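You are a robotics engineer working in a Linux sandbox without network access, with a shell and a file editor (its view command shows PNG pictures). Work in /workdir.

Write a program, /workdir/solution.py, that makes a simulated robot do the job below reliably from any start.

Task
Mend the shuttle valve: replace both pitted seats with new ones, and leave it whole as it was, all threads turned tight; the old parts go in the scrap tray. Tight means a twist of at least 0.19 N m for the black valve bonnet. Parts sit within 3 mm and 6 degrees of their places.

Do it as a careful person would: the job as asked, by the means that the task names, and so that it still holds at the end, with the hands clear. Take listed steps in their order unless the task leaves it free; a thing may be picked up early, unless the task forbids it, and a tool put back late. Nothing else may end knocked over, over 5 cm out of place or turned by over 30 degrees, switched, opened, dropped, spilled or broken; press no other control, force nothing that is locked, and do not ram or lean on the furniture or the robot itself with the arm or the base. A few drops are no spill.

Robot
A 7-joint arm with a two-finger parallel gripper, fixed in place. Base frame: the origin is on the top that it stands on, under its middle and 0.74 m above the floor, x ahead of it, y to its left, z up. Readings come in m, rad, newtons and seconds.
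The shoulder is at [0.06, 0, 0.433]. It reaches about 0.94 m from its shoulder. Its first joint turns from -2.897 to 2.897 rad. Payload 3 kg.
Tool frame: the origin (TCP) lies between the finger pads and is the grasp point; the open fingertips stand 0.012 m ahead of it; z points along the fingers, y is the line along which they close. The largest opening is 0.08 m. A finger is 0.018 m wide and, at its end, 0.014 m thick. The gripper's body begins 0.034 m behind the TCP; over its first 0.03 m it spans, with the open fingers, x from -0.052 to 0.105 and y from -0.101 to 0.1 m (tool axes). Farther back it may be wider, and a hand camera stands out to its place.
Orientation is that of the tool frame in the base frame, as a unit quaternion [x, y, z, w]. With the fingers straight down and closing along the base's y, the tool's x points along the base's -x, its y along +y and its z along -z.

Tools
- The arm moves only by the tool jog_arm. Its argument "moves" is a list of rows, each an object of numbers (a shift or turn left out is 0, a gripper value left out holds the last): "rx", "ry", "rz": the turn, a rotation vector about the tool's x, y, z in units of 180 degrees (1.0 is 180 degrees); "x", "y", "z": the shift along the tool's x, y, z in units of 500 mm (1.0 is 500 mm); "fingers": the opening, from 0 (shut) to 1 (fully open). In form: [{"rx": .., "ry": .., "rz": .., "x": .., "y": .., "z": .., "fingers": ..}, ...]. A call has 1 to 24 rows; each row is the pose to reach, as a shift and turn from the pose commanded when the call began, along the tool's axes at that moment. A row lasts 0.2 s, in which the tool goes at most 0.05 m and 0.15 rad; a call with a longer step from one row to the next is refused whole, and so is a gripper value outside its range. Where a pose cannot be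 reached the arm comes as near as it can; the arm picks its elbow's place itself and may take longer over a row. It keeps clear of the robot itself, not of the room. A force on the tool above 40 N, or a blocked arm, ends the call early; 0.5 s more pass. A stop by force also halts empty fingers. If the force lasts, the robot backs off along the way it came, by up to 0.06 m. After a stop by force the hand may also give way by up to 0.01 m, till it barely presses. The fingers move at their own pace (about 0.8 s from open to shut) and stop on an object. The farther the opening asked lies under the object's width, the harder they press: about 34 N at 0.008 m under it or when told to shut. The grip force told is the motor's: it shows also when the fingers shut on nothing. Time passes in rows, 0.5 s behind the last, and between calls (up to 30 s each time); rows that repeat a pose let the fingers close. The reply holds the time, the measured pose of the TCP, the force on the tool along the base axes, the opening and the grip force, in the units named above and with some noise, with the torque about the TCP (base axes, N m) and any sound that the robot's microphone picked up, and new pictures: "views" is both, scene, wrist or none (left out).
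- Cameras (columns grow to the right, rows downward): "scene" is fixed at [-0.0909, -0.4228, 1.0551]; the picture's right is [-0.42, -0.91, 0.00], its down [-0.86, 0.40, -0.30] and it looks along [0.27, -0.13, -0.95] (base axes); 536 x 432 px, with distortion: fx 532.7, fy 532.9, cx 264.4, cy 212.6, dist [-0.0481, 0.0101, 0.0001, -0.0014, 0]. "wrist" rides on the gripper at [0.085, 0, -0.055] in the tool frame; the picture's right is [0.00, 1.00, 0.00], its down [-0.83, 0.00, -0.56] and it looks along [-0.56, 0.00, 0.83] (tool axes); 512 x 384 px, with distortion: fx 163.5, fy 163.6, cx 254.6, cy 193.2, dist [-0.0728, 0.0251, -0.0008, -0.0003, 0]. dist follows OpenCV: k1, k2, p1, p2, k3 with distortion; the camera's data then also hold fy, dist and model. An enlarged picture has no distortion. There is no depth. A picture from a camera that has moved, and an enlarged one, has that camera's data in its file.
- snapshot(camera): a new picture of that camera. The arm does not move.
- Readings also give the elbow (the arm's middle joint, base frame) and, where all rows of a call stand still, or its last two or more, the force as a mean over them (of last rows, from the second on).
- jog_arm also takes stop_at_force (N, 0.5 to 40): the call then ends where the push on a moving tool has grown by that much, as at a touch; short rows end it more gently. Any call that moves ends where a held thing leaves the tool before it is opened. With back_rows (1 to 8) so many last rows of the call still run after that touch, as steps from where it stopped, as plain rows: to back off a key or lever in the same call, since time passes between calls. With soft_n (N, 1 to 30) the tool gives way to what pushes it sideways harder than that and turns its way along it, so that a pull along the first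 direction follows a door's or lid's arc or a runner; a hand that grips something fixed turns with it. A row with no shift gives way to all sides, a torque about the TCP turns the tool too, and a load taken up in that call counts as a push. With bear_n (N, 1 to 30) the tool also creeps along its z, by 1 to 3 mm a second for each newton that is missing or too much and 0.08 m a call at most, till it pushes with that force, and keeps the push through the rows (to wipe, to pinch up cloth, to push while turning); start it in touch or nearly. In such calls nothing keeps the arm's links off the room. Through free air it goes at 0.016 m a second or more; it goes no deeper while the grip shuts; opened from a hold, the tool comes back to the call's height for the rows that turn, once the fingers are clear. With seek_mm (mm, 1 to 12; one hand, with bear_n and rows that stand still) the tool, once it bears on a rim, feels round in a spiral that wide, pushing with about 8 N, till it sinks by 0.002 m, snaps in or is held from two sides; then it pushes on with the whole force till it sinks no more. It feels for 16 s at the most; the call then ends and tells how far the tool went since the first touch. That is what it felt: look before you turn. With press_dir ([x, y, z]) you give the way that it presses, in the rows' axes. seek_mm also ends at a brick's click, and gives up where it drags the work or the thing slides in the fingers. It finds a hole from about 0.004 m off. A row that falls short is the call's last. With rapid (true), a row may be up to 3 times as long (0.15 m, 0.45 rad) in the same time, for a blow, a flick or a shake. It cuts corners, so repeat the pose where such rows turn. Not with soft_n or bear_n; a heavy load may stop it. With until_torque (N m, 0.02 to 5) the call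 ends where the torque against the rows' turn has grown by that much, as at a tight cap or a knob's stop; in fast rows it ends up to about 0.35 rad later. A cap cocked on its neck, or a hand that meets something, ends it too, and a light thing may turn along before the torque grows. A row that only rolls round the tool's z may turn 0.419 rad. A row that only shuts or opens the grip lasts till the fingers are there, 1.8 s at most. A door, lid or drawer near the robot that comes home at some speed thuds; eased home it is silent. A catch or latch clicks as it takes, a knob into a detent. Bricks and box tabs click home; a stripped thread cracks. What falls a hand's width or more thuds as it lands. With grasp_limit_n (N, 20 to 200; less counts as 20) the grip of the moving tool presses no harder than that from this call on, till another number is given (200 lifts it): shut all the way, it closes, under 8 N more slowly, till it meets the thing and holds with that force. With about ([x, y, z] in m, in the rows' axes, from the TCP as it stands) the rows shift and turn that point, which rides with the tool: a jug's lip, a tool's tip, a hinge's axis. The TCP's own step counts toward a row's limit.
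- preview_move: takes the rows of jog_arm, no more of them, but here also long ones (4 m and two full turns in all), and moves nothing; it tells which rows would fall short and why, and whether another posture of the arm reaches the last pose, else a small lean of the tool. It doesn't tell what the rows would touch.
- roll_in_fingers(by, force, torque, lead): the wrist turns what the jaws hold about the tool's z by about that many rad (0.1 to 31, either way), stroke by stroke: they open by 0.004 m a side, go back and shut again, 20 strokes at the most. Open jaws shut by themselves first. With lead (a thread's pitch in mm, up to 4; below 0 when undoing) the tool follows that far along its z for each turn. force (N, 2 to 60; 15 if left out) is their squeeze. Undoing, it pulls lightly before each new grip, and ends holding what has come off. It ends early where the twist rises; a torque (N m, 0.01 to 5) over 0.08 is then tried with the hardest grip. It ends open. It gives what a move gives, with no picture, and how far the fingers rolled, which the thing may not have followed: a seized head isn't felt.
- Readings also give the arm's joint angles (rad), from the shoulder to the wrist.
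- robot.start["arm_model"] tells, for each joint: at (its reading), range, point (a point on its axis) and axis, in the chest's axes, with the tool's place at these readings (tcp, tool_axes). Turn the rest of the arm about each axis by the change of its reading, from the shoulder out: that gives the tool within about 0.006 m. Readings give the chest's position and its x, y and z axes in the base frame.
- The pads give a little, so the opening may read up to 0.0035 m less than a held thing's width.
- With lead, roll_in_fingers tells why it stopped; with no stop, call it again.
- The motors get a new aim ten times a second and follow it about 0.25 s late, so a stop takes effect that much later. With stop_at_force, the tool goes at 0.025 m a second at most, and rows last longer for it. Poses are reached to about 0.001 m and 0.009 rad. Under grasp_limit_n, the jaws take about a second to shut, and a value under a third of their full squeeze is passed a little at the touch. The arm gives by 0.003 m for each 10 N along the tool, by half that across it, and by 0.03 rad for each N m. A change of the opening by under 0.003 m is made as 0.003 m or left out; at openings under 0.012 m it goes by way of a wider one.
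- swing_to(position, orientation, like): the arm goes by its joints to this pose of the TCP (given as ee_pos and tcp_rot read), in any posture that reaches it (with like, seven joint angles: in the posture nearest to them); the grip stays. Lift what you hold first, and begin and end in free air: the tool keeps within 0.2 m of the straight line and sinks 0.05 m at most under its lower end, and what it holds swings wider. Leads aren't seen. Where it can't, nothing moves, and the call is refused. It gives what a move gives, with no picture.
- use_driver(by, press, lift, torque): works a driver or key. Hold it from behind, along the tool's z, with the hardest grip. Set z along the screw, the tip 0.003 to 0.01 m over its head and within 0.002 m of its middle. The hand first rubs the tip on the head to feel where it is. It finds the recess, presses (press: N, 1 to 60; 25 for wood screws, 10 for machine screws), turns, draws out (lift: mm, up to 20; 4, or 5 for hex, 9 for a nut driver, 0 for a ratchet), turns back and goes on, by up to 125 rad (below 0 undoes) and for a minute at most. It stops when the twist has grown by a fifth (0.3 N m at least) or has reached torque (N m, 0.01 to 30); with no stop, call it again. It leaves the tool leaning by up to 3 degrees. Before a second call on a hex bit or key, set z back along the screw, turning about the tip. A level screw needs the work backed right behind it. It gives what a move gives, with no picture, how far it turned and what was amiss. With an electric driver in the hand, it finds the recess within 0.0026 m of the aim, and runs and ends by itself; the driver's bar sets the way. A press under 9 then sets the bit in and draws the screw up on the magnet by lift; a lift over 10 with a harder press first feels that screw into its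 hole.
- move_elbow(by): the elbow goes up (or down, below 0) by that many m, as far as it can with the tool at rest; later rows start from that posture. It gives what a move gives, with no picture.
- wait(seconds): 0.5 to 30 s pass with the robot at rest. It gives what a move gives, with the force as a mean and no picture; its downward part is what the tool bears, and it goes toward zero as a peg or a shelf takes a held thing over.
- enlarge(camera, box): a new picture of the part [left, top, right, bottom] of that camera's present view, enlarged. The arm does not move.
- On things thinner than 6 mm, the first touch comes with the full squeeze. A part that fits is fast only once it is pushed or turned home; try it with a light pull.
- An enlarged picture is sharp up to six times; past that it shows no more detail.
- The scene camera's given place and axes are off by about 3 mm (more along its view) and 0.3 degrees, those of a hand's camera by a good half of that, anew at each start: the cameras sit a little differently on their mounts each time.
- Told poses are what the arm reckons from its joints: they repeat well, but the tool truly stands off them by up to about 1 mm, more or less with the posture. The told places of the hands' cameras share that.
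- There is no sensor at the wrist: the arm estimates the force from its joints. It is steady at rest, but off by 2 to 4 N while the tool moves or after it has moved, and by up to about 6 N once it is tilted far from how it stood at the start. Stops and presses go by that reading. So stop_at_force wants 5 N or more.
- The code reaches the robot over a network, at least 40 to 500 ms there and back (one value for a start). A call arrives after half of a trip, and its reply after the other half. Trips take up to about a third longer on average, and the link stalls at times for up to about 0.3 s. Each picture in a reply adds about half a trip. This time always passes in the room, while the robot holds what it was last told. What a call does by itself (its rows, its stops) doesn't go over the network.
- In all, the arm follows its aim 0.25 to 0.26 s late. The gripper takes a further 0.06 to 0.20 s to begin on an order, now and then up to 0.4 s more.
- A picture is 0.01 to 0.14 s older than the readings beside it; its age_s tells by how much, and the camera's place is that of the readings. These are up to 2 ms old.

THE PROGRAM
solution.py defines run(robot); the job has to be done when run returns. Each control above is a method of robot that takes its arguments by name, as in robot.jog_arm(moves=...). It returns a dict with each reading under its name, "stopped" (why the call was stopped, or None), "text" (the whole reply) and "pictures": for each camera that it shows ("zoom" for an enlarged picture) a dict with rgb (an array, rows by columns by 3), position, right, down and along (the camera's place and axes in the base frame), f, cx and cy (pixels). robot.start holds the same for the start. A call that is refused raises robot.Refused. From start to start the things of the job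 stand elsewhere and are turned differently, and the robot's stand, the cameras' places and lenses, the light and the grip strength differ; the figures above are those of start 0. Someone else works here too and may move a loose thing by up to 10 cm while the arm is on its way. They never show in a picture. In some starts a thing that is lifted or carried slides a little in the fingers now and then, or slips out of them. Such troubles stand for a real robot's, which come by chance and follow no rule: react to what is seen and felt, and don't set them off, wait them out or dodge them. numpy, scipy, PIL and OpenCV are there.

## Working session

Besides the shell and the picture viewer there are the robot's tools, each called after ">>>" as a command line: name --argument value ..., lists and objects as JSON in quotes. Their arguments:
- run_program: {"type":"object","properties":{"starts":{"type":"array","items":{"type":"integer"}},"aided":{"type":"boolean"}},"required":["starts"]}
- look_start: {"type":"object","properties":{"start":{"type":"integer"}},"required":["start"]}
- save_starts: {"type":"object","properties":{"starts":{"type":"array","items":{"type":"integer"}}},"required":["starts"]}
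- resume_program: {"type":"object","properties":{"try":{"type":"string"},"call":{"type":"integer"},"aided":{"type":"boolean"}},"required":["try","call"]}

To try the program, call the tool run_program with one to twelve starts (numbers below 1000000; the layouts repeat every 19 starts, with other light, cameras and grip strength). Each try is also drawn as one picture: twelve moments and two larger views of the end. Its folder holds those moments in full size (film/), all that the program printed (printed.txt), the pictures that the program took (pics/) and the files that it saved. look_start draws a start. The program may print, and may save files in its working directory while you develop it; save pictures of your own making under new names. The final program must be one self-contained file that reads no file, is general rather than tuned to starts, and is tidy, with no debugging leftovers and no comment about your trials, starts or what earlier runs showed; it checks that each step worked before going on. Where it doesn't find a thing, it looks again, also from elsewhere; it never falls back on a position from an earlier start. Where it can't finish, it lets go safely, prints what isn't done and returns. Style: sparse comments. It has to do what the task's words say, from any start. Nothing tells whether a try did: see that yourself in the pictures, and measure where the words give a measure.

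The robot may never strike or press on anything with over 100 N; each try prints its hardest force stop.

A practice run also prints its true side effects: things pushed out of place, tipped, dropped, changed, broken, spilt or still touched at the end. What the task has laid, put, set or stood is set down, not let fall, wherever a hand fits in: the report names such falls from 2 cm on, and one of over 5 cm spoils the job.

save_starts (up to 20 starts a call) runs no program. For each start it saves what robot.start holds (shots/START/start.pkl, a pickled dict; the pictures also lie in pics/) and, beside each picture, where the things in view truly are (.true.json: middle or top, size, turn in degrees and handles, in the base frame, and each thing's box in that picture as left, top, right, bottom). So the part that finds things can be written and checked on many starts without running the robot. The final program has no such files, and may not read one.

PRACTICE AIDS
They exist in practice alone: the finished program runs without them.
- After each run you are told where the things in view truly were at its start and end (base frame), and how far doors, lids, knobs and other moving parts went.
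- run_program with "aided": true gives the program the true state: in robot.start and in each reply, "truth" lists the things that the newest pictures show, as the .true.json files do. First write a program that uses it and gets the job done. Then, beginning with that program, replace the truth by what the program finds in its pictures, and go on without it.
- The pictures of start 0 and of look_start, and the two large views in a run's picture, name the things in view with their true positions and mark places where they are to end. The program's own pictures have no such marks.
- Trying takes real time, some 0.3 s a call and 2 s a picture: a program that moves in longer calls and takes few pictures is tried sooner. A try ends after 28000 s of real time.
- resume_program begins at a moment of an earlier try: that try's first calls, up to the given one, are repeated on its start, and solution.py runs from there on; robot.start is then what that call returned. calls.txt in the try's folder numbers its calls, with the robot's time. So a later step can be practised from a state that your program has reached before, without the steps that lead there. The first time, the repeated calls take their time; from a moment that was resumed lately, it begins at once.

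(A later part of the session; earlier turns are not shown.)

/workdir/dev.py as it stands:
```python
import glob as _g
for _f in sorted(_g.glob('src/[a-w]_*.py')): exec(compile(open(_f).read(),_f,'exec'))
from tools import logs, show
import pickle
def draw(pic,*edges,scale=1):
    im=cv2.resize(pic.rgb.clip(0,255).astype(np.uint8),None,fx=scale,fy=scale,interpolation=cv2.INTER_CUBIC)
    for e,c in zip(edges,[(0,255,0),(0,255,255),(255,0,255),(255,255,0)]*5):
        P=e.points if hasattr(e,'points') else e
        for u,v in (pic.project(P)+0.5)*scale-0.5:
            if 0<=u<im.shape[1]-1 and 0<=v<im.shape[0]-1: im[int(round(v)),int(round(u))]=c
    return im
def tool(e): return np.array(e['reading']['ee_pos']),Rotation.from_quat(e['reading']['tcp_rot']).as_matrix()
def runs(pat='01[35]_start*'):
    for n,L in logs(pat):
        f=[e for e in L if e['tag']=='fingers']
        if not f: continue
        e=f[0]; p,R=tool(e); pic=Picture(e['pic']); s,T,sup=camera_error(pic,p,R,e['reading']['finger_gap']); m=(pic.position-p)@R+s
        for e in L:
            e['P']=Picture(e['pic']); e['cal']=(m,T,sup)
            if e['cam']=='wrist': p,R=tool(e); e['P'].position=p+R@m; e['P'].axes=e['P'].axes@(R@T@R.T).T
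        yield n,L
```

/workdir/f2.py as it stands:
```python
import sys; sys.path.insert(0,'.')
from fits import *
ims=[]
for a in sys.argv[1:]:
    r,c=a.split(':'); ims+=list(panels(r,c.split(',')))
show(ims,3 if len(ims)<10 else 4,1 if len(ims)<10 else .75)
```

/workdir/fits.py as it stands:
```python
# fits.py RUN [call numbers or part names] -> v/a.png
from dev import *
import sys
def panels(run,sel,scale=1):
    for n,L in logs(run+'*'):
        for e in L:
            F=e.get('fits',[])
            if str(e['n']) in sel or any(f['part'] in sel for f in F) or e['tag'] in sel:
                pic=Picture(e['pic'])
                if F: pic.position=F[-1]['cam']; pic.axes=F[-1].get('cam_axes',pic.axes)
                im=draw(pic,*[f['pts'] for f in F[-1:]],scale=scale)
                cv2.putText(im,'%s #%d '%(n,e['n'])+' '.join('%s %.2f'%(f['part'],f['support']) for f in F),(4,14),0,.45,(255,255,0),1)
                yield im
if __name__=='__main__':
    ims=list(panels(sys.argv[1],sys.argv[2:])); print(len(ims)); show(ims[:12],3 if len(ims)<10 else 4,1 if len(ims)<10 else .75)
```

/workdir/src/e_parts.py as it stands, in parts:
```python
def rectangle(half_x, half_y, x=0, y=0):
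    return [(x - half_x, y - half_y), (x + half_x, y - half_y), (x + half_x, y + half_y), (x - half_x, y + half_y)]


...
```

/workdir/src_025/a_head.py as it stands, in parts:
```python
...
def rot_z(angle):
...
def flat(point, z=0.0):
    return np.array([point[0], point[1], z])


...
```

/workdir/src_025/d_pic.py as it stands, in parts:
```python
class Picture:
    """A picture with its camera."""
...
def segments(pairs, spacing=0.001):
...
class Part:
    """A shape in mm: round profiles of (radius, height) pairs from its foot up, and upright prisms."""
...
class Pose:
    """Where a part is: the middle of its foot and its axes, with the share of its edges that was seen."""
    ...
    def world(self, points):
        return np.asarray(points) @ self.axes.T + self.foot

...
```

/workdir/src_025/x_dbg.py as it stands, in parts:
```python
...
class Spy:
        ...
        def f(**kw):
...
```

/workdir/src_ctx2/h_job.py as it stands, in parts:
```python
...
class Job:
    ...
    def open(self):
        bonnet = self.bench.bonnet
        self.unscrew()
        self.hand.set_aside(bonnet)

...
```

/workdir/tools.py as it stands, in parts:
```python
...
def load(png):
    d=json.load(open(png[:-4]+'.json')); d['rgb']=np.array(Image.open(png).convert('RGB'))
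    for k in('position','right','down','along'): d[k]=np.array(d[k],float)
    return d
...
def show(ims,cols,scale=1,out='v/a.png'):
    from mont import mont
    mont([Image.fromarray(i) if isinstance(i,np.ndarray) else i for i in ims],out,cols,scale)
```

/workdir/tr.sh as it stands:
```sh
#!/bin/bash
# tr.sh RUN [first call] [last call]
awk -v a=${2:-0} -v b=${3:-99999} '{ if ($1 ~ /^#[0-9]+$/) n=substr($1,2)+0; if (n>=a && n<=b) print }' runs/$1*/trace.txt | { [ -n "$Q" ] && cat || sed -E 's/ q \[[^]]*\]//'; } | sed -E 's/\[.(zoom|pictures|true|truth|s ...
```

```bash
cd /workdir; export OMP_NUM_THREADS=1 OPENBLAS_NUM_THREADS=1; python f2.py 027_start42:571,572,579,677 027_start46:338,339; ./tr.sh 027_start46 333 404 | grep -v "ANY" | cut -c1-125 | grep -v "wait\|swing" | head -50
```

```text
 #333 jog_a [0.3099,0.2544,0.2153] F [-1.8,3.0,-6.7] g 0.0411  
 match BONNET sup 0.57 foot [309.8,254.2,145.1] d [-0.1,0.4,5.1] tilt 0.7 yaw -10.0 g/b 0.97 
 match BONNET sup 0.56 foot [309.7,253.7,145.1] d [-0.0,-0.0,-0.1] tilt 1.3 yaw -10.0 g/b 0.96 
 match NECK sup 0.19 foot [309.7,253.2,53.7] d [-0.6,-1.7,-0.1] tilt 0.0 yaw 180.0 g/b 1.04 
 #336 jog_a [0.3092,0.2542,0.2806] F [-2.3,3.8,-6.4] g 0.0411  
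 #339 jog_a [0.31,0.2542,0.2158] F [-0.9,4.6,-5.0] g 0.0411  
 match BONNET sup 0.56 foot [310.1,254.4,145.3] d [-0.3,-0.2,4.7] tilt 0.3 yaw -59.9 g/b 0.97 
 match BONNET sup 0.56 foot [310.9,254.8,145.5] d [0.2,0.1,0.1] tilt 0.5 yaw -60.0 g/b 0.97 
 match NECK sup 0.28 foot [309.6,254.8,54.2] d [-0.7,-0.1,0.5] tilt 0.0 yaw 180.0 g/b 1.03 
 #342 jog_a [0.3097,0.2544,0.2811] F [0.0,4.8,-6.3] g 0.0411  
 #345 jog_a [0.3099,0.255,0.2148] F [0.9,4.1,-4.1] g 0.0411  
 match BONNET sup 0.59 foot [309.9,255.3,144.3] d [-0.2,-0.1,4.9] tilt 0.3 yaw -80.0 g/b 0.97 
 match BONNET sup 0.60 foot [309.4,255.3,144.3] d [-0.1,-0.0,-0.0] tilt 0.8 yaw -80.0 g/b 0.97 
 match NECK sup 0.23 foot [309.8,255.0,54.1] d [-0.5,-0.0,0.4] tilt 0.0 yaw 180.0 g/b 1.03 
 #348 jog_a [0.3101,0.2552,0.2809] F [0.3,4.1,-4.8] g 0.0411  
 #351 jog_a [0.3095,0.2547,0.2159] F [1.4,4.0,-3.4] g 0.0411  
 match BONNET sup 0.57 foot [310.2,255.0,145.4] d [0.1,-0.1,5.0] tilt 0.3 yaw -80.0 g/b 0.97 
 match BONNET sup 0.59 foot [310.2,255.0,145.4] d [0.0,-0.0,0.0] tilt 0.3 yaw -80.0 g/b 0.97 
 match NECK sup 0.25 foot [309.6,254.8,54.1] d [-0.7,-0.1,0.4] tilt 0.0 yaw 180.0 g/b 1.03 
 #354 jog_a [0.3094,0.2544,0.2808] F [0.4,4.7,-4.4] g 0.0411  
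 #357 jog_a [0.3094,0.2557,0.2165] F [1.9,4.3,-4.6] g 0.0411  
 match BONNET sup 0.58 foot [310.0,255.5,146.1] d [0.1,-0.2,5.2] tilt 0.1 yaw -90.1 g/b 0.97 
 match BONNET sup 0.56 foot [309.9,255.5,146.1] d [-0.0,-0.1,0.0] tilt 0.0 yaw -90.0 g/b 0.97 
 match NECK sup 0.16 foot [309.5,254.9,54.0] d [-0.8,-0.1,0.2] tilt 0.0 yaw 180.0 g/b 1.03 
 #360 jog_a [0.3096,0.2553,0.2809] F [0.7,4.2,-5.0] g 0.0411  
 #364 jog_a [0.3094,0.255,0.2148] F [0.1,3.5,-3.8] g 0.0411  
 match BONNET sup 0.60 foot [309.8,255.0,144.2] d [-0.1,0.2,4.8] tilt 0.1 yaw -89.9 g/b 0.97 
 match BONNET sup 0.61 foot [309.8,255.1,144.2] d [0.0,0.0,0.0] tilt 0.2 yaw -89.9 g/b 0.97 
 match NECK sup 0.24 foot [310.7,255.3,54.0] d [0.4,0.3,0.3] tilt 0.0 yaw 180.0 g/b 1.03 
 #367 jog_a [0.3094,0.2561,0.2811] F [0.5,2.4,-4.5] g 0.0411  
!! insert the bonnet would not go into its place
== withdraw
 #368 jog_a [0.3098,0.2557,0.3459] F [0.6,3.7,-4.7] g 0.0411  
== set_aside bonnet
 match BONNET sup 0.67 foot [464.2,112.2,130.5] d [0.1,-0.1,5.4] tilt 90.3 yaw 10.3 g/b 0.96 
 match BONNET sup 0.69 foot [464.2,112.3,131.0] d [0.0,0.0,0.0] tilt 90.8 yaw 10.2 g/b 0.96 
== is_bare 
 -> False
 match BONNET sup 0.65 foot [504.3,121.5,129.7] d [-0.0,-0.1,4.9] tilt 90.0 yaw 10.1 g/b 0.96 
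 match BONNET sup 0.66 foot [504.2,121.5,129.3] d [-0.0,-0.0,-0.0] tilt 89.5 yaw 10.1 g/b 0.96 
== is_bare 
 -> False
 match BONNET sup 0.68 foot [384.3,92.3,130.0] d [0.1,0.1,5.0] tilt 90.1 yaw 10.1 g/b 0.96 
 match BONNET sup 0.68 foot [384.3,92.3,130.1] d [0.0,0.0,0.0] tilt 90.2 yaw 10.1 g/b 0.96 
== is_bare 
 -> False
 match BONNET sup 0.68 foot [423.9,110.1,129.8] d [0.0,0.0,5.0] tilt 89.9 yaw 0.0 g/b 0.96 
 match BONNET sup 0.69 foot [423.9,110.1,129.6] d [-0.0,-0.0,-0.0] tilt 89.6 yaw 0.0 g/b 0.96 
== is_bare 
 -> False
```

View /workdir/v/a.png

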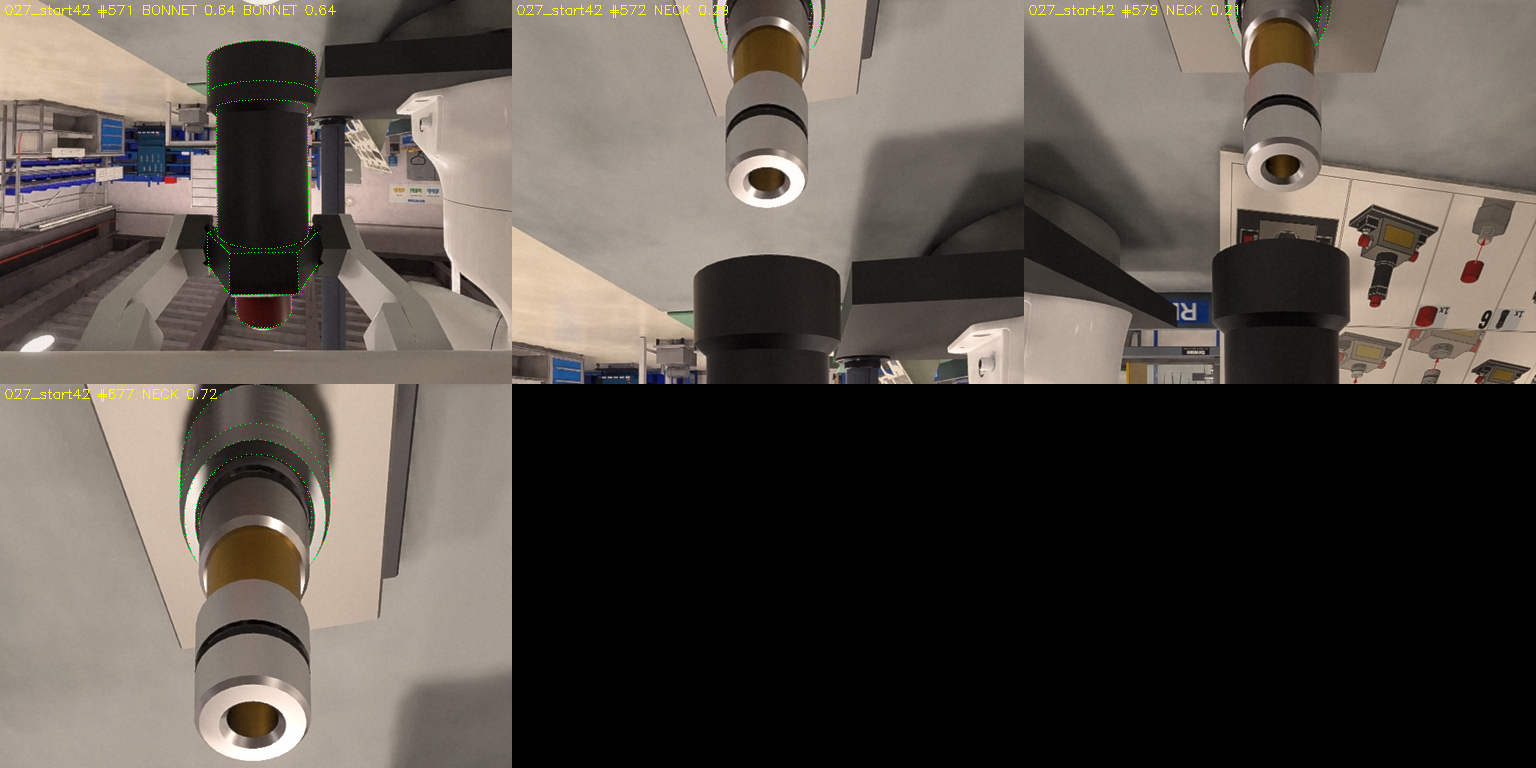

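```bash
cd /workdir; export OMP_NUM_THREADS=1 OPENBLAS_NUM_THREADS=1; cat > moves.py <<'E'
# moves.py RUN [word]: when did things truly move
import pickle,sys,glob,numpy as np
L=pickle.load(open(glob.glob('runs/'+sys.argv[1]+'*')[0]+'/log.pkl','rb')); last={}; a,b=(int(x) for x in (sys.argv[3:5] or (0,99999)))
for e in L:
    for t in e['truth'] or []:
        if len(sys.argv)>2 and sys.argv[2] not in t['name'] or 'centre' not in t: continue
        c=np.array(t['centre']); K=last.setdefault(t['name'],[])
        if not any(np.linalg.norm(c-k)<.0015 for k in K):
            K.append(c)
            if a<=e['n']<=b: print('#%d'%e['n'],t['name'],(c*1e3).round().astype(int).tolist(),end='; ')
print()
E
python moves.py 027_start46 "new seat" 250 490; python moves.py 027_start44 tray; Q=1 ./tr.sh 027_start46 354 372 | grep -v match | cut -c1-130;  ./tr.sh 027_start40 221 275 | grep -v "ANY\|wait\|swing" | cut -c1-120
```

```text
#284 new seat [310, 255, 147]; #291 new seat [310, 256, 104]; #334 new seat [319, 261, 105]; #334 new seat [311, 256, 71]; 
#16 scrap tray [844, 347, 14]; #152 scrap tray [846, 338, 14]; 
 #354 jog_a [0.3094,0.2544,0.2808] F [0.4,4.7,-4.4] g 0.0411 q [0.0,0.26,0.6,2.28,0.24,1.52,-2.78]  
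 #355 swing [0.31,0.2543,0.1952] F [-0.7,3.8,-2.6] g 0.0411 q [-0.29,0.56,0.82,2.33,0.11,1.24,-2.59]  
 #356 wait [0.3099,0.2544,0.1953] F [-0.7,4.0,-2.6] g 0.0411 q [-0.29,0.56,0.82,2.33,0.11,1.24,-2.59]  
 #357 jog_a [0.3094,0.2557,0.2165] F [1.9,4.3,-4.6] g 0.0411 q [-0.32,0.5,0.86,2.34,0.14,1.28,-2.6]  
 #360 jog_a [0.3096,0.2553,0.2809] F [0.7,4.2,-5.0] g 0.0411 q [-0.41,0.31,0.97,2.34,0.26,1.43,-2.64]  
 #361 swing [0.331,0.2766,0.2557] F [1.1,2.7,-3.3] g 0.0411 q [0.4,0.31,0.18,2.22,0.41,1.47,-2.78]  
 #362 swing [0.3101,0.2553,0.1952] F [1.0,3.6,-2.5] g 0.0411 q [1.17,0.47,-0.6,2.28,0.66,1.47,-3.07]  
 #363 wait [0.3103,0.2552,0.1954] F [0.6,3.9,-2.6] g 0.0411 q [1.17,0.47,-0.6,2.28,0.66,1.47,-3.07]  
 #364 jog_a [0.3094,0.255,0.2148] F [0.1,3.5,-3.8] g 0.0411 q [1.18,0.41,-0.61,2.3,0.63,1.49,-3.04]  
 #367 jog_a [0.3094,0.2561,0.2811] F [0.5,2.4,-4.5] g 0.0411 q [1.18,0.23,-0.64,2.31,0.53,1.57,-2.91]  
!! insert the bonnet would not go into its place
== withdraw
 #368 jog_a [0.3098,0.2557,0.3459] F [0.6,3.7,-4.7] g 0.0411 q [1.17,0.07,-0.64,2.29,0.46,1.68,-2.79]  
== set_aside bonnet
 #369 swing [0.5336,0.1249,0.1296] F [-0.6,2.9,-2.2] g 0.0411 q [0.16,0.68,0.09,1.9,-0.02,1.18,0.08]  
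 #370 wait [0.5336,0.1248,0.1297] F [-0.7,2.8,-2.1] g 0.0411 q [0.16,0.68,0.09,1.9,-0.02,1.18,0.08]  
== is_bare 
 -> False
 #222 jog_a [0.5134,0.2126,0.1304] F [1.3,-0.4,0.6] g 0.0598  
 match SHUTTLE sup 0.57 foot [500.3,196.9,8.1] d [-1.0,0.7,-1.7] tilt 89.8 yaw 54.5 g/b 2.10 
 #226 jog_a [0.5117,0.2119,0.0497] F [1.3,-0.3,0.9] g 0.0598  
 match SHUTTLE sup 0.65 foot [500.6,196.2,8.9] d [0.3,-0.7,0.7] tilt 89.8 yaw 54.5 g/b 2.11 
 #228 jog_a [0.512,0.2124,0.04] F [1.0,-0.6,-0.2] g 0.0479  
 #229 jog_a [0.5116,0.2119,0.0154] F [1.1,0.3,0.5] g 0.0479  
 #230 jog_a [0.5117,0.212,0.0154] F [1.2,0.1,0.5] g 0.0381  
 #231 jog_a [0.5119,0.2113,0.0297] F [1.9,-0.3,-1.4] g 0.0381  
 #232 jog_a [0.5119,0.211,0.1258] F [1.2,0.3,-2.3] g 0.0381  
== set_aside shuttle
 match SHUTTLE sup 0.63 foot [307.1,214.7,119.7] d [-0.1,0.3,5.4] tilt 90.0 yaw 49.8 g/b 2.11 
 match SHUTTLE sup 0.59 foot [307.5,214.4,119.5] d [0.4,-0.3,-0.1] tilt 89.9 yaw 49.8 g/b 2.11 
== is_bare 
 -> True
== lower   
 #237 jog_a [0.3207,0.2302,0.0367] F [0.0,-0.6,-0.7] g 0.0381  
 #238 jog_a [0.3203,0.2285,0.0186] F [1.4,0.3,-0.2] g 0.0381  
 #239 jog_a [0.3204,0.2285,0.0155] F [2.5,-1.2,-0.1] g 0.0381  
== let_go shuttle 
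 #240 jog_a [0.3205,0.2285,0.0155] F [2.5,-1.2,0.5] g 0.0532  
 #241 jog_a [0.3208,0.2289,0.0551] F [1.0,-0.8,-1.2] g 0.0532  
 match SHUTTLE sup 0.59 foot [306.6,214.8,8.9] d [-0.8,-0.2,-1.0] tilt 89.8 yaw 49.9 g/b 2.09 
 #243 jog_a [0.3201,0.2281,0.1301] F [0.6,-0.5,0.8] g 0.0532  
== pick shuttle 
 #244 jog_a [0.3204,0.2283,0.1299] F [0.7,-0.5,0.8] g 0.0592  
 match SHUTTLE sup 0.61 foot [306.6,214.7,7.7] d [-0.0,-0.1,-1.1] tilt 89.8 yaw 50.0 g/b 2.11 
 #248 jog_a [0.3194,0.2298,0.0482] F [0.5,0.1,0.3] g 0.0592  
 match SHUTTLE sup 0.63 foot [306.8,215.0,8.4] d [0.2,0.2,0.7] tilt 89.7 yaw 49.8 g/b 2.11 
 #250 jog_a [0.3193,0.23,0.0386] F [0.7,-0.8,0.5] g 0.0473  
 #251 jog_a [0.3193,0.2296,0.0161] F [0.9,-0.2,0.2] g 0.0473  
 #252 jog_a [0.3193,0.2296,0.0161] F [0.8,-0.1,0.1] g 0.0381  
 #253 jog_a [0.3194,0.2297,0.0309] F [0.9,-1.7,-1.1] g 0.0381  
 #254 jog_a [0.319,0.2296,0.1271] F [1.1,-1.5,-1.6] g 0.0381  
== set_aside shuttle
 match SHUTTLE sup 0.61 foot [307.3,215.4,120.8] d [-0.1,0.2,5.4] tilt 89.7 yaw 49.9 g/b 2.11 
 match SHUTTLE sup 0.55 foot [307.8,215.0,121.0] d [0.5,-0.4,0.2] tilt 89.8 yaw 49.9 g/b 2.11 
== is_bare 
 -> True
== lower   
 #259 jog_a [0.3196,0.2295,0.0361] F [0.5,-0.2,0.7] g 0.0381  
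 #260 jog_a [0.3196,0.2302,0.0191] F [1.3,-1.1,-0.2] g 0.0381  
 #261 jog_a [0.3194,0.2301,0.0165] F [1.2,0.4,0.1] g 0.0381  
== let_go shuttle 
 #262 jog_a [0.3194,0.2301,0.0166] F [1.1,0.4,0.7] g 0.0532  
 #263 jog_a [0.3196,0.2302,0.0544] F [1.4,-1.0,-1.6] g 0.0532  
 match SHUTTLE sup 0.58 foot [306.9,215.5,8.8] d [-0.5,0.5,-1.0] tilt 89.8 yaw 49.8 g/b 2.10 
 #265 jog_a [0.3196,0.2299,0.1297] F [1.2,-0.7,-1.6] g 0.0532  
== pick shuttle 
 #266 jog_a [0.3199,0.2301,0.1295] F [1.1,-0.8,-1.5] g 0.0592  
 match SHUTTLE sup 0.58 foot [307.0,215.5,8.0] d [0.1,0.1,-0.8] tilt 89.7 yaw 49.9 g/b 2.09 
 #270 jog_a [0.3196,0.2301,0.048] F [0.4,-0.7,-0.3] g 0.0592  
 match SHUTTLE sup 0.66 foot [307.0,215.4,8.2] d [-0.0,-0.2,0.2] tilt 89.8 yaw 49.8 g/b 2.10 
 #272 jog_a [0.3198,0.2302,0.0383] F [0.4,-0.8,-0.1] g 0.0473  
 #273 jog_a [0.3194,0.23,0.016] F [1.3,-0.6,0.6] g 0.0473  
 #274 jog_a [0.3194,0.2301,0.0161] F [1.2,-0.5,0.7] g 0.0381  
 #275 jog_a [0.3195,0.23,0.0305] F [0.8,-0.4,-0.8] g 0.0381  
```

```bash
cd /workdir; ./tr.sh 027_start44 95 112 | grep -v "ANY" | cut -c1-140; ./tr.sh 027_start44 148 162 | grep -v "ANY" | cut -c1-140;  ./tr.sh 027_start44 622 643 | grep -v "ANY" | cut -c1-120 | head -30; Q=1 ./tr.sh 027_start46 326 333 | cut -c1-130
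```

```text
 #95 swing [0.8043,0.3145,0.1275] F [-1.2,-1.2,-0.5] g 0.0233  
 #96 wait [0.8043,0.3145,0.1276] F [-1.2,-1.1,-0.3] g 0.0233  
 match SEAT sup 0.78 foot [807.3,317.3,112.8] d [-0.3,-0.0,4.7] tilt 17.6 yaw -139.0 g/b 1.59 
 match SEAT sup 0.79 foot [807.4,317.4,112.8] d [0.0,0.0,0.0] tilt 17.7 yaw -139.1 g/b 1.59 
 match TRAY sup 0.44 foot [843.7,347.0,0.1] d [2.9,-0.0,0.0] tilt 0.0 yaw 42.3 g/b 1.15 
== lower  
 #99 jog_a [0.8075,0.3138,0.0543] F [-0.2,-2.1,-0.3] g 0.0233  
 #100 jog_a [0.8076,0.314,0.0238] F [-1.3,-0.3,1.2] g 0.0233  
 #101 jog_a [0.808,0.314,0.0221] F [-1.6,0.8,0.9] g 0.0233  
== let_go old upper seat 
 #102 jog_a [0.808,0.3139,0.022] F [-1.8,0.7,1.0] g 0.0384  
 #103 jog_a [0.8071,0.3142,0.061] F [-1.0,-1.5,0.0] g 0.0384  
 match SEAT sup 0.74 foot [809.5,312.5,4.3] d [1.3,-2.2,0.3] tilt 0.0 yaw -139.3 g/b 1.62 
 #105 jog_a [0.8077,0.3139,0.131] F [0.9,-2.3,0.5] g 0.0384  
== pick shuttle 
 #106 jog_a [0.8076,0.3141,0.1314] F [0.6,-1.4,1.1] g 0.0293  
 #107 swing [0.6712,0.2103,0.1939] F [1.5,-2.5,-0.1] g 0.0293  
 #108 swing [0.3915,0.1167,0.171] F [-0.2,-0.5,0.3] g 0.0293  
 #109 wait [0.3918,0.117,0.1709] F [0.0,-0.4,0.5] g 0.0293  
 match SHUTTLE sup 0.66 foot [392.3,116.2,67.1] d [0.6,-1.0,0.1] tilt 0.0 yaw 0.0 g/b 2.14 
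 #111 jog_a [0.3925,0.1162,0.1362] F [-0.1,0.0,0.4] g 0.0293  
 match SHUTTLE sup 0.66 foot [392.5,116.6,67.1] d [0.3,0.4,0.0] tilt 0.0 yaw 0.0 g/b 2.12 
 #148 jog_a [0.8309,0.3015,0.0426] F [0.0,-1.4,0.4] g 0.0229  
 #149 jog_a [0.8311,0.3006,0.0399] F [-0.7,-0.5,1.7] g 0.0229  
== let_go old lower seat 
 #150 jog_a [0.8312,0.3004,0.04] F [-0.5,-1.2,1.9] g 0.038  
 #151 jog_a [0.8315,0.3007,0.061] F [-0.4,-2.1,0.8] g 0.038  
 match SEAT sup 0.72 foot [844.0,300.5,4.2] d [7.9,-1.4,0.2] tilt 0.0 yaw -167.8 g/b 1.65 
 #153 jog_a [0.8312,0.301,0.1322] F [0.1,-0.1,0.3] g 0.038  
== pick new lower seat 
 #154 jog_a [0.8312,0.301,0.1322] F [-0.1,-0.1,0.1] g 0.0439  
 #155 swing [0.6624,0.4469,0.1333] F [-0.3,-0.8,1.0] g 0.0439  
 #156 wait [0.6625,0.4467,0.1324] F [-0.6,0.0,0.9] g 0.0439  
 match SEAT sup 0.73 foot [661.6,445.8,0.1] d [-1.0,-0.5,0.1] tilt 0.0 yaw 0.0 g/b 0.98 
 #158 jog_a [0.6621,0.4458,0.0529] F [-0.5,-1.4,1.1] g 0.0439  
 match SEAT sup 0.75 foot [662.1,446.3,0.6] d [0.5,0.5,0.6] tilt 0.0 yaw 0.0 g/b 0.97 
 #160 jog_a [0.6619,0.4461,0.0416] F [-0.4,-1.2,1.9] g 0.0439  
 #161 jog_a [0.6625,0.4464,0.0232] F [-0.1,-0.8,0.7] g 0.0439  
 #162 jog_a [0.6625,0.4463,0.0233] F [-0.3,-1.0,0.7] g 0.023  
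 #622 jog_a [0.3931,0.1168,0.1227] F [2.4,-2.2,-1.2] g 0.0359  
 #623 jog_a [0.3931,0.1167,0.1227] F [1.2,-1.7,0.9] g 0.0359  
 #624 jog_a [0.3925,0.1166,0.1241] F [-1.3,-1.7,3.6] g 0.0361  
 #625 jog_a [0.3925,0.1177,0.124] F [-1.7,1.0,3.6] g 0.038  
 #626 jog_a [0.3924,0.1177,0.124] F [-0.4,-1.1,0.4] g 0.056  
 #627 jog_a [0.3921,0.1164,0.1779] F [-0.9,-1.9,-0.8] g 0.056  
 match BONNET sup 0.61 foot [392.4,116.8,54.1] d [0.2,-0.1,0.1] tilt 0.0 yaw -70.3 g/b 0.97 
 #629 jog_a [0.3917,0.1167,0.2287] F [0.2,-2.2,0.6] g 0.056  
== doubt 
 #630 swing [0.5504,0.1731,0.284] F [-0.3,-0.5,0.1] g 0.056  
 #631 swing [0.6392,0.2221,0.3397] F [-0.9,-1.2,-0.3] g 0.056  
 #632 wait [0.6389,0.2222,0.3396] F [-1.1,-1.4,-0.3] g 0.056  
 match SEAT sup 0.67 foot [842.3,301.4,4.2] d [-1.7,0.9,-0.0] tilt 0.0 yaw -167.8 g/b 1.59 
 match SEAT sup 0.32 foot [815.2,305.6,4.2] d [5.5,-6.8,0.0] tilt 0.0 yaw -139.4 g/b 1.58 
== search old upper seat
 #636 jog_a [0.6389,0.2222,0.3396] F [-1.0,-1.4,-0.2] g 0.08  
 #637 swing [0.6319,0.2386,0.3393] F [-2.4,-2.4,0.0] g 0.08  
 #638 wait [0.632,0.2386,0.3395] F [-2.4,-2.4,0.0] g 0.08  
 match SEAT sup 0.74 foot [810.9,303.6,4.0] d [-0.0,-0.0,0.0] tilt 0.0 yaw -0.1 g/b 1.58 
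 #641 swing [0.8109,0.3038,0.1302] F [-1.5,-2.8,0.8] g 0.08  
 #642 wait [0.8109,0.3038,0.13] F [-1.5,-2.8,0.7] g 0.08  
 match SEAT sup 0.69 foot [812.0,302.7,4.1] d [-0.0,0.1,0.1] tilt 0.0 yaw -0.0 g/b 1.64 
 #326 jog_a [0.5132,0.096,0.1294] F [2.1,0.1,-3.4] g 0.0411 q [-0.67,0.6,0.7,2.4,0.54,0.46,0.85]  
== insert bonnet 
 REFUSED swing_to it found no way there; nothing moved
 #327 jog_a [0.4433,0.195,0.151] F [2.4,2.5,-1.8] g 0.0411 q [-0.65,0.65,0.88,2.39,0.03,0.7,0.02]  
 #328 jog_a [0.363,0.237,0.1732] F [2.2,2.8,-3.5] g 0.0411 q [-0.62,0.77,1.08,2.35,-0.41,1.08,-0.84]  
 #329 jog_a [0.3085,0.2378,0.2046] F [0.2,3.4,-4.5] g 0.0411 q [-0.51,0.92,1.26,2.3,-0.69,1.55,-1.77]  
 #330 jog_a [0.2901,0.2336,0.255] F [-2.3,2.6,-6.2] g 0.0411 q [-0.34,1.07,1.41,2.26,-0.88,2.04,-2.72]  
 #331 swing [0.3106,0.2556,0.1948] F [-1.9,0.8,-5.0] g 0.0411 q [0.65,0.45,0.33,2.22,-0.45,1.46,-3.23]  
 #332 wait [0.3107,0.2553,0.1951] F [-2.7,1.4,-5.4] g 0.0411 q [0.65,0.45,0.33,2.22,-0.45,1.47,-3.23]  
 #333 jog_a [0.3099,0.2544,0.2153] F [-1.8,3.0,-6.7] g 0.0411 q [0.64,0.4,0.34,2.24,-0.44,1.5,-3.25]  
 match BONNET sup 0.57 foot [309.8,254.2,145.1] d [-0.1,0.4,5.1] tilt 0.7 yaw -10.0 g/b 0.97 
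 match BONNET sup 0.56 foot [309.7,253.7,145.1] d [-0.0,-0.0,-0.1] tilt 1.3 yaw -10.0 g/b 0.96 
 match NECK sup 0.19 foot [309.7,253.2,53.7] d [-0.6,-1.7,-0.1] tilt 0.0 yaw 180.0 g/b 1.04 
```

```bash
cd /workdir; ./tr.sh 027_start42 236 354 | grep -v "ANY\|wait\|swing" | awk '!/match/ || $4>0.44' | cut -c1-120 | head -42; echo;  ./tr.sh 027_start42 470 530 | grep -v "ANY\|wait\|swing" | cut -c1-110 | awk '!/match/ || $4>0.44' | head -60
```

```text
 #237 jog_a [0.3929,0.2878,0.1298] F [-1.1,-0.1,-1.2] g 0.0595  
 match SHUTTLE sup 0.59 foot [379.5,305.5,9.3] d [-2.4,-1.4,-0.7] tilt 90.2 yaw -57.5 g/b 2.30 
 #242 jog_a [0.3906,0.2889,0.0499] F [-1.1,-0.4,0.5] g 0.0595  
 match SHUTTLE sup 0.63 foot [379.8,305.4,9.4] d [0.3,-0.0,0.1] tilt 90.1 yaw -57.2 g/b 2.32 
 #244 jog_a [0.3901,0.2889,0.0389] F [-1.3,0.3,0.8] g 0.0595  
 #245 jog_a [0.3905,0.289,0.0147] F [-1.0,0.5,-0.4] g 0.0595  
 #246 jog_a [0.3906,0.289,0.0147] F [-0.9,0.4,-0.3] g 0.0384  
 #247 jog_a [0.3903,0.2889,0.0302] F [0.2,-0.9,-0.3] g 0.0198 stopped in row 1: the held thing left the tool; the comman
!! pick a part slipped out of the fingers
== withdraw
 #249 jog_a [0.3903,0.2889,0.0301] F [0.3,-0.8,-0.4] g 0.0259  
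 #250 jog_a [0.3902,0.2883,0.1997] F [-1.6,-0.6,-1.1] g 0.0259  
== doubt 
== search shuttle
 #251 jog_a [0.3903,0.2884,0.1996] F [-1.7,-0.6,-1.0] g 0.08  
 match SHUTTLE sup 0.57 foot [303.9,260.0,58.5] d [0.8,2.4,0.5] tilt 17.4 yaw -25.4 g/b 1.04 
 match SHUTTLE sup 0.68 foot [316.7,255.2,91.8] d [0.3,0.1,-0.0] tilt 0.0 yaw 0.4 g/b 1.04 
 match SHUTTLE sup 0.50 foot [281.9,259.0,6.6] d [0.1,-1.2,0.4] tilt 75.5 yaw 178.1 g/b 1.10 
 match SHUTTLE sup 0.55 foot [605.1,418.6,1.2] d [-0.4,-0.5,-0.1] tilt 36.9 yaw -151.1 g/b 1.07 
 match SHUTTLE sup 0.49 foot [305.6,245.7,58.5] d [0.6,-0.7,-0.8] tilt 23.0 yaw 47.9 g/b 1.05 
 match SHUTTLE sup 0.70 foot [314.3,255.2,91.3] d [-0.2,-0.0,-0.8] tilt 18.8 yaw -3.0 g/b 1.02 
 match SHUTTLE sup 0.50 foot [273.1,260.3,5.3] d [0.1,-0.0,0.5] tilt 70.7 yaw 178.6 g/b 1.10 
 match SHUTTLE sup 0.56 foot [301.1,251.6,58.3] d [0.1,-1.2,-0.2] tilt 21.3 yaw 20.8 g/b 1.07 
 match SHUTTLE sup 0.51 foot [316.6,262.1,94.8] d [-0.0,0.0,0.0] tilt 0.0 yaw 1.4 g/b 1.07 
 match SHUTTLE sup 0.46 foot [581.0,405.6,0.0] d [-0.2,0.3,0.0] tilt 0.0 yaw 0.1 g/b 1.06 
 match SHUTTLE sup 0.48 foot [734.0,162.1,1.6] d [0.9,1.8,-0.2] tilt 48.0 yaw -160.2 g/b 1.26 
 match SHUTTLE sup 0.51 foot [313.2,244.0,58.4] d [0.9,0.1,0.0] tilt 17.7 yaw 61.3 g/b 1.05 
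 match SHUTTLE sup 0.59 foot [333.9,249.1,92.2] d [-1.4,-0.7,-0.7] tilt 16.2 yaw -62.8 g/b 1.05 
 match SHUTTLE sup 0.47 foot [590.7,399.7,0.0] d [0.0,0.0,0.0] tilt 0.0 yaw -0.0 g/b 1.06 
 match SHUTTLE sup 0.56 foot [826.7,198.2,6.2] d [-0.2,-0.0,0.5] tilt 31.0 yaw -157.6 g/b 1.82 
 match SHUTTLE sup 0.69 foot [316.5,260.3,93.7] d [-0.2,0.0,-0.1] tilt 22.8 yaw 38.4 g/b 1.06 
 match SHUTTLE sup 0.45 foot [277.4,247.0,5.8] d [-0.6,-2.7,-0.0] tilt 74.2 yaw 169.1 g/b 1.10 
 match SHUTTLE sup 0.61 foot [383.5,307.0,8.3] d [-0.1,-0.2,-1.2] tilt 88.5 yaw -57.6 g/b 2.22 
 match SHUTTLE sup 0.48 foot [587.8,410.9,0.0] d [1.9,1.7,0.0] tilt 0.0 yaw 0.2 g/b 1.07 
 match SHUTTLE sup 0.48 foot [695.0,143.2,1.4] d [-0.2,-0.2,-0.2] tilt 43.3 yaw 95.2 g/b 1.23 
 match SHUTTLE sup 0.67 foot [382.7,307.7,8.0] d [0.7,0.6,-1.8] tilt 89.8 yaw -57.9 g/b 2.34 

 #471 jog_a [0.4149,0.2696,0.1299] F [0.3,-0.9,1.2] g 0.0614  
 match BONNET sup 0.55 foot [446.1,236.4,20.4] d [0.6,-0.7,-0.1] tilt 91.5 yaw 134.9 g/b 1.04 
 #475 jog_a [0.4132,0.269,0.0697] F [-0.5,-1.7,-2.1] g 0.0614  
 match BONNET sup 0.56 foot [446.1,236.9,20.6] d [-0.1,0.5,-0.0] tilt 91.7 yaw 134.9 g/b 1.05 
 #477 jog_a [0.4135,0.2697,0.0602] F [0.2,-0.4,-1.4] g 0.0614  
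 #478 jog_a [0.4136,0.2702,0.0323] F [0.0,-0.5,-1.4] g 0.0614 stopped in row 11: the force on the tool changed
 #479 jog_a [0.4132,0.27,0.0345] F [-0.4,0.0,-2.1] g 0.0614  
 #480 jog_a [0.4134,0.2701,0.0321] F [0.0,-0.6,-1.2] g 0.0614 stopped in row 3: the force on the tool changed 
 #481 jog_a [0.4123,0.2692,0.1287] F [1.2,0.0,-1.7] g 0.0614  
== search bonnet
 #482 jog_a [0.4126,0.2693,0.1296] F [0.7,-0.1,-1.7] g 0.0797  
 match BONNET sup 0.71 foot [447.3,237.6,18.5] d [0.4,0.3,-1.7] tilt 90.9 yaw 134.9 g/b 1.03 
 match BONNET sup 0.56 foot [446.1,237.2,18.7] d [1.2,1.1,-1.4] tilt 90.8 yaw 135.2 g/b 1.03 
== pick bonnet 
 #491 jog_a [0.4139,0.2703,0.13] F [-0.8,-0.5,0.0] g 0.0614  
 match BONNET sup 0.56 foot [446.2,236.5,20.4] d [0.7,-0.1,-0.4] tilt 91.5 yaw 135.0 g/b 1.04 
 #495 jog_a [0.4132,0.2697,0.07] F [-1.9,-1.0,0.3] g 0.0614  
 match BONNET sup 0.56 foot [446.3,236.7,20.7] d [0.1,0.2,0.1] tilt 91.8 yaw 134.9 g/b 1.05 
 #497 jog_a [0.4132,0.2691,0.0601] F [-0.8,-2.1,-0.3] g 0.0614  
 #498 jog_a [0.4137,0.2703,0.0323] F [0.3,-0.7,0.4] g 0.0614 stopped in row 12: the force on the tool changed 
 #499 jog_a [0.4138,0.2699,0.0353] F [0.2,-0.2,0.0] g 0.0614  
 #500 jog_a [0.4138,0.2699,0.02] F [0.4,-0.8,0.9] g 0.0618 stopped in row 8: the force on the tool changed by 
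 #501 jog_a [0.4138,0.2699,0.02] F [0.2,-0.9,0.6] g 0.0618  
 #502 jog_a [0.4133,0.2699,0.0187] F [-0.5,-0.5,0.1] g 0.0339  
 #503 jog_a [0.4135,0.2704,0.0346] F [-1.0,-1.1,-4.8] g 0.0339  
 #504 jog_a [0.4129,0.2702,0.1295] F [-1.1,-1.7,-4.3] g 0.0339  
== set_aside bonnet
 match BONNET sup 0.62 foot [695.6,190.0,129.3] d [-0.9,0.2,4.4] tilt 90.1 yaw 179.9 g/b 1.07 
 match BONNET sup 0.62 foot [695.7,189.9,129.4] d [0.0,0.0,-0.0] tilt 90.2 yaw 179.8 g/b 1.07 
== is_bare 
 -> True
== lower   
 #509 jog_a [0.6504,0.1899,0.0393] F [-1.2,-1.2,-1.6] g 0.0339  
 #510 jog_a [0.6508,0.1903,0.023] F [0.3,-2.0,-2.2] g 0.0339  
 #511 jog_a [0.6505,0.1902,0.021] F [0.3,-1.2,-2.7] g 0.0339  
== let_go bonnet 
 #512 jog_a [0.651,0.1903,0.0206] F [-0.5,-1.1,0.4] g 0.0477  
 #513 jog_a [0.6504,0.1901,0.0749] F [0.4,0.4,-0.8] g 0.0477  
 match BONNET sup 0.58 foot [698.4,190.0,20.2] d [2.0,0.3,-0.9] tilt 91.4 yaw 179.7 g/b 1.04 
 #515 jog_a [0.6507,0.1897,0.15] F [-0.8,-0.4,-0.5] g 0.0477  
== pick bonnet 
 #516 jog_a [0.6509,0.1897,0.1502] F [-0.7,-0.4,-0.3] g 0.0618  
 match BONNET sup 0.68 foot [697.3,190.2,17.0] d [-1.2,0.0,-2.4] tilt 90.3 yaw 179.8 g/b 1.03 
 #522 jog_a [0.6272,0.1905,0.0702] F [-1.2,-2.1,-1.3] g 0.0618  
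 match BONNET sup 0.68 foot [697.3,189.9,17.9] d [0.0,-0.2,0.7] tilt 90.6 yaw 179.8 g/b 1.03 
 #524 jog_a [0.6272,0.1904,0.0603] F [-0.2,-1.3,-0.7] g 0.0618  
 #525 jog_a [0.6271,0.1899,0.0168] F [0.7,-2.3,-1.4] g 0.0618  
 #526 jog_a [0.6271,0.1899,0.0169] F [0.7,-2.2,-1.3] g 0.0413  
 #527 jog_a [0.6273,0.1893,0.0315] F [0.5,-2.2,-3.7] g 0.0413  
 #528 jog_a [0.6274,0.1901,0.098] F [-0.6,-1.8,-0.6] g 0.0115 stopped in row 7: the held thing left the tool; 
!! pick a part slipped out of the fingers
== withdraw
 #530 jog_a [0.627,0.1903,0.1999] F [-1.6,-2.1,-1.3] g 0.0  
== doubt 
== search bonnet
```

```bash
cd /workdir; export OMP_NUM_THREADS=1 OPENBLAS_NUM_THREADS=1; python - <<'E'
from dev import *
L=pickle.load(open('runs/027_start42/log.pkl','rb'))
e=[e for e in L if e['n']==476][0]; p,R=tool(e); p=np.array([.4136,.2702,.0323])
for n,x in dict(neck=(.31,.255,.0665),seat=(.31,.255,.115),port=(.37,.255,.045),holder=(.49,.265,.016),bodycorner=(.35,.225,.054),bc2=(.35,.285,.054)).items(): print(n,((np.array(x)-p)@R*1e3).round())
print(R.round(2))
E
python moves.py 027_start42 "" 440 560; ls runs/027_start42/film | head -20
```

```text
neck [ 68. -84. -21.]
seat [ 77. -84. -68.]
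port [ 22. -42.  -8.]
holder [-60.  50.   4.]
bodycorner [ 17. -77. -18.]
bc2 [ 59. -35. -10.]
[[-0.69  0.71 -0.14]
 [ 0.69  0.71  0.14]
 [ 0.2  -0.   -0.98]]
#442 new seat [311, 255, 104]; #465 black valve bonnet [414, 268, 19]; #465 red bonnet cap [386, 297, 18]; #507 black valve bonnet [651, 190, 130]; #507 red bonnet cap [610, 190, 130]; #514 black valve bonnet [653, 190, 19]; #514 red bonnet cap [613, 190, 18]; #535 black valve bonnet [733, 289, 19]; #535 red bonnet cap [694, 298, 18]; 
00_0s.png
01_41s.png
02_82s.png
03_143s.png
04_204s.png
05_287s.png
06_394s.png
07_547s.png
08_711s.png
09_879s.png
10_1028s.png
11_1169s.png
```

```bash
cd /workdir; export OMP_NUM_THREADS=1 OPENBLAS_NUM_THREADS=1; python - <<'E'
from dev import *
ims=[]
for run,n,c,yaw in (('027_start42',474,(.31,.255),180),('027_start42',241,(.31,.255),180),('025_start18',241,(.195,.36),-90)):
    L=pickle.load(open(f'runs/{run}/log.pkl','rb')); e=[e for e in L if e['n']==n][0]; e['pic']['rgb']=np.ascontiguousarray(cv2.imdecode(e['pic']['rgb'],1))
    pic=Picture(e['pic']); f=e['fits'][0]; pic.position=f['cam']; pic.axes=f['cam_axes']; pic.rgb=255*(pic.rgb/255)**.55
    P=Pose(Part(prisms=[(rectangle(70,40),0,8),(rectangle(8,16,x=60),8,20),(rectangle(8,16,x=-60),8,20)]),flat(c),rot_z(math.radians(yaw)))
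    ims.append(draw(pic,P.world(segments(P.part.lines,.002)[0])))
show(ims,3,1)
E
```

```text
(no output)
```

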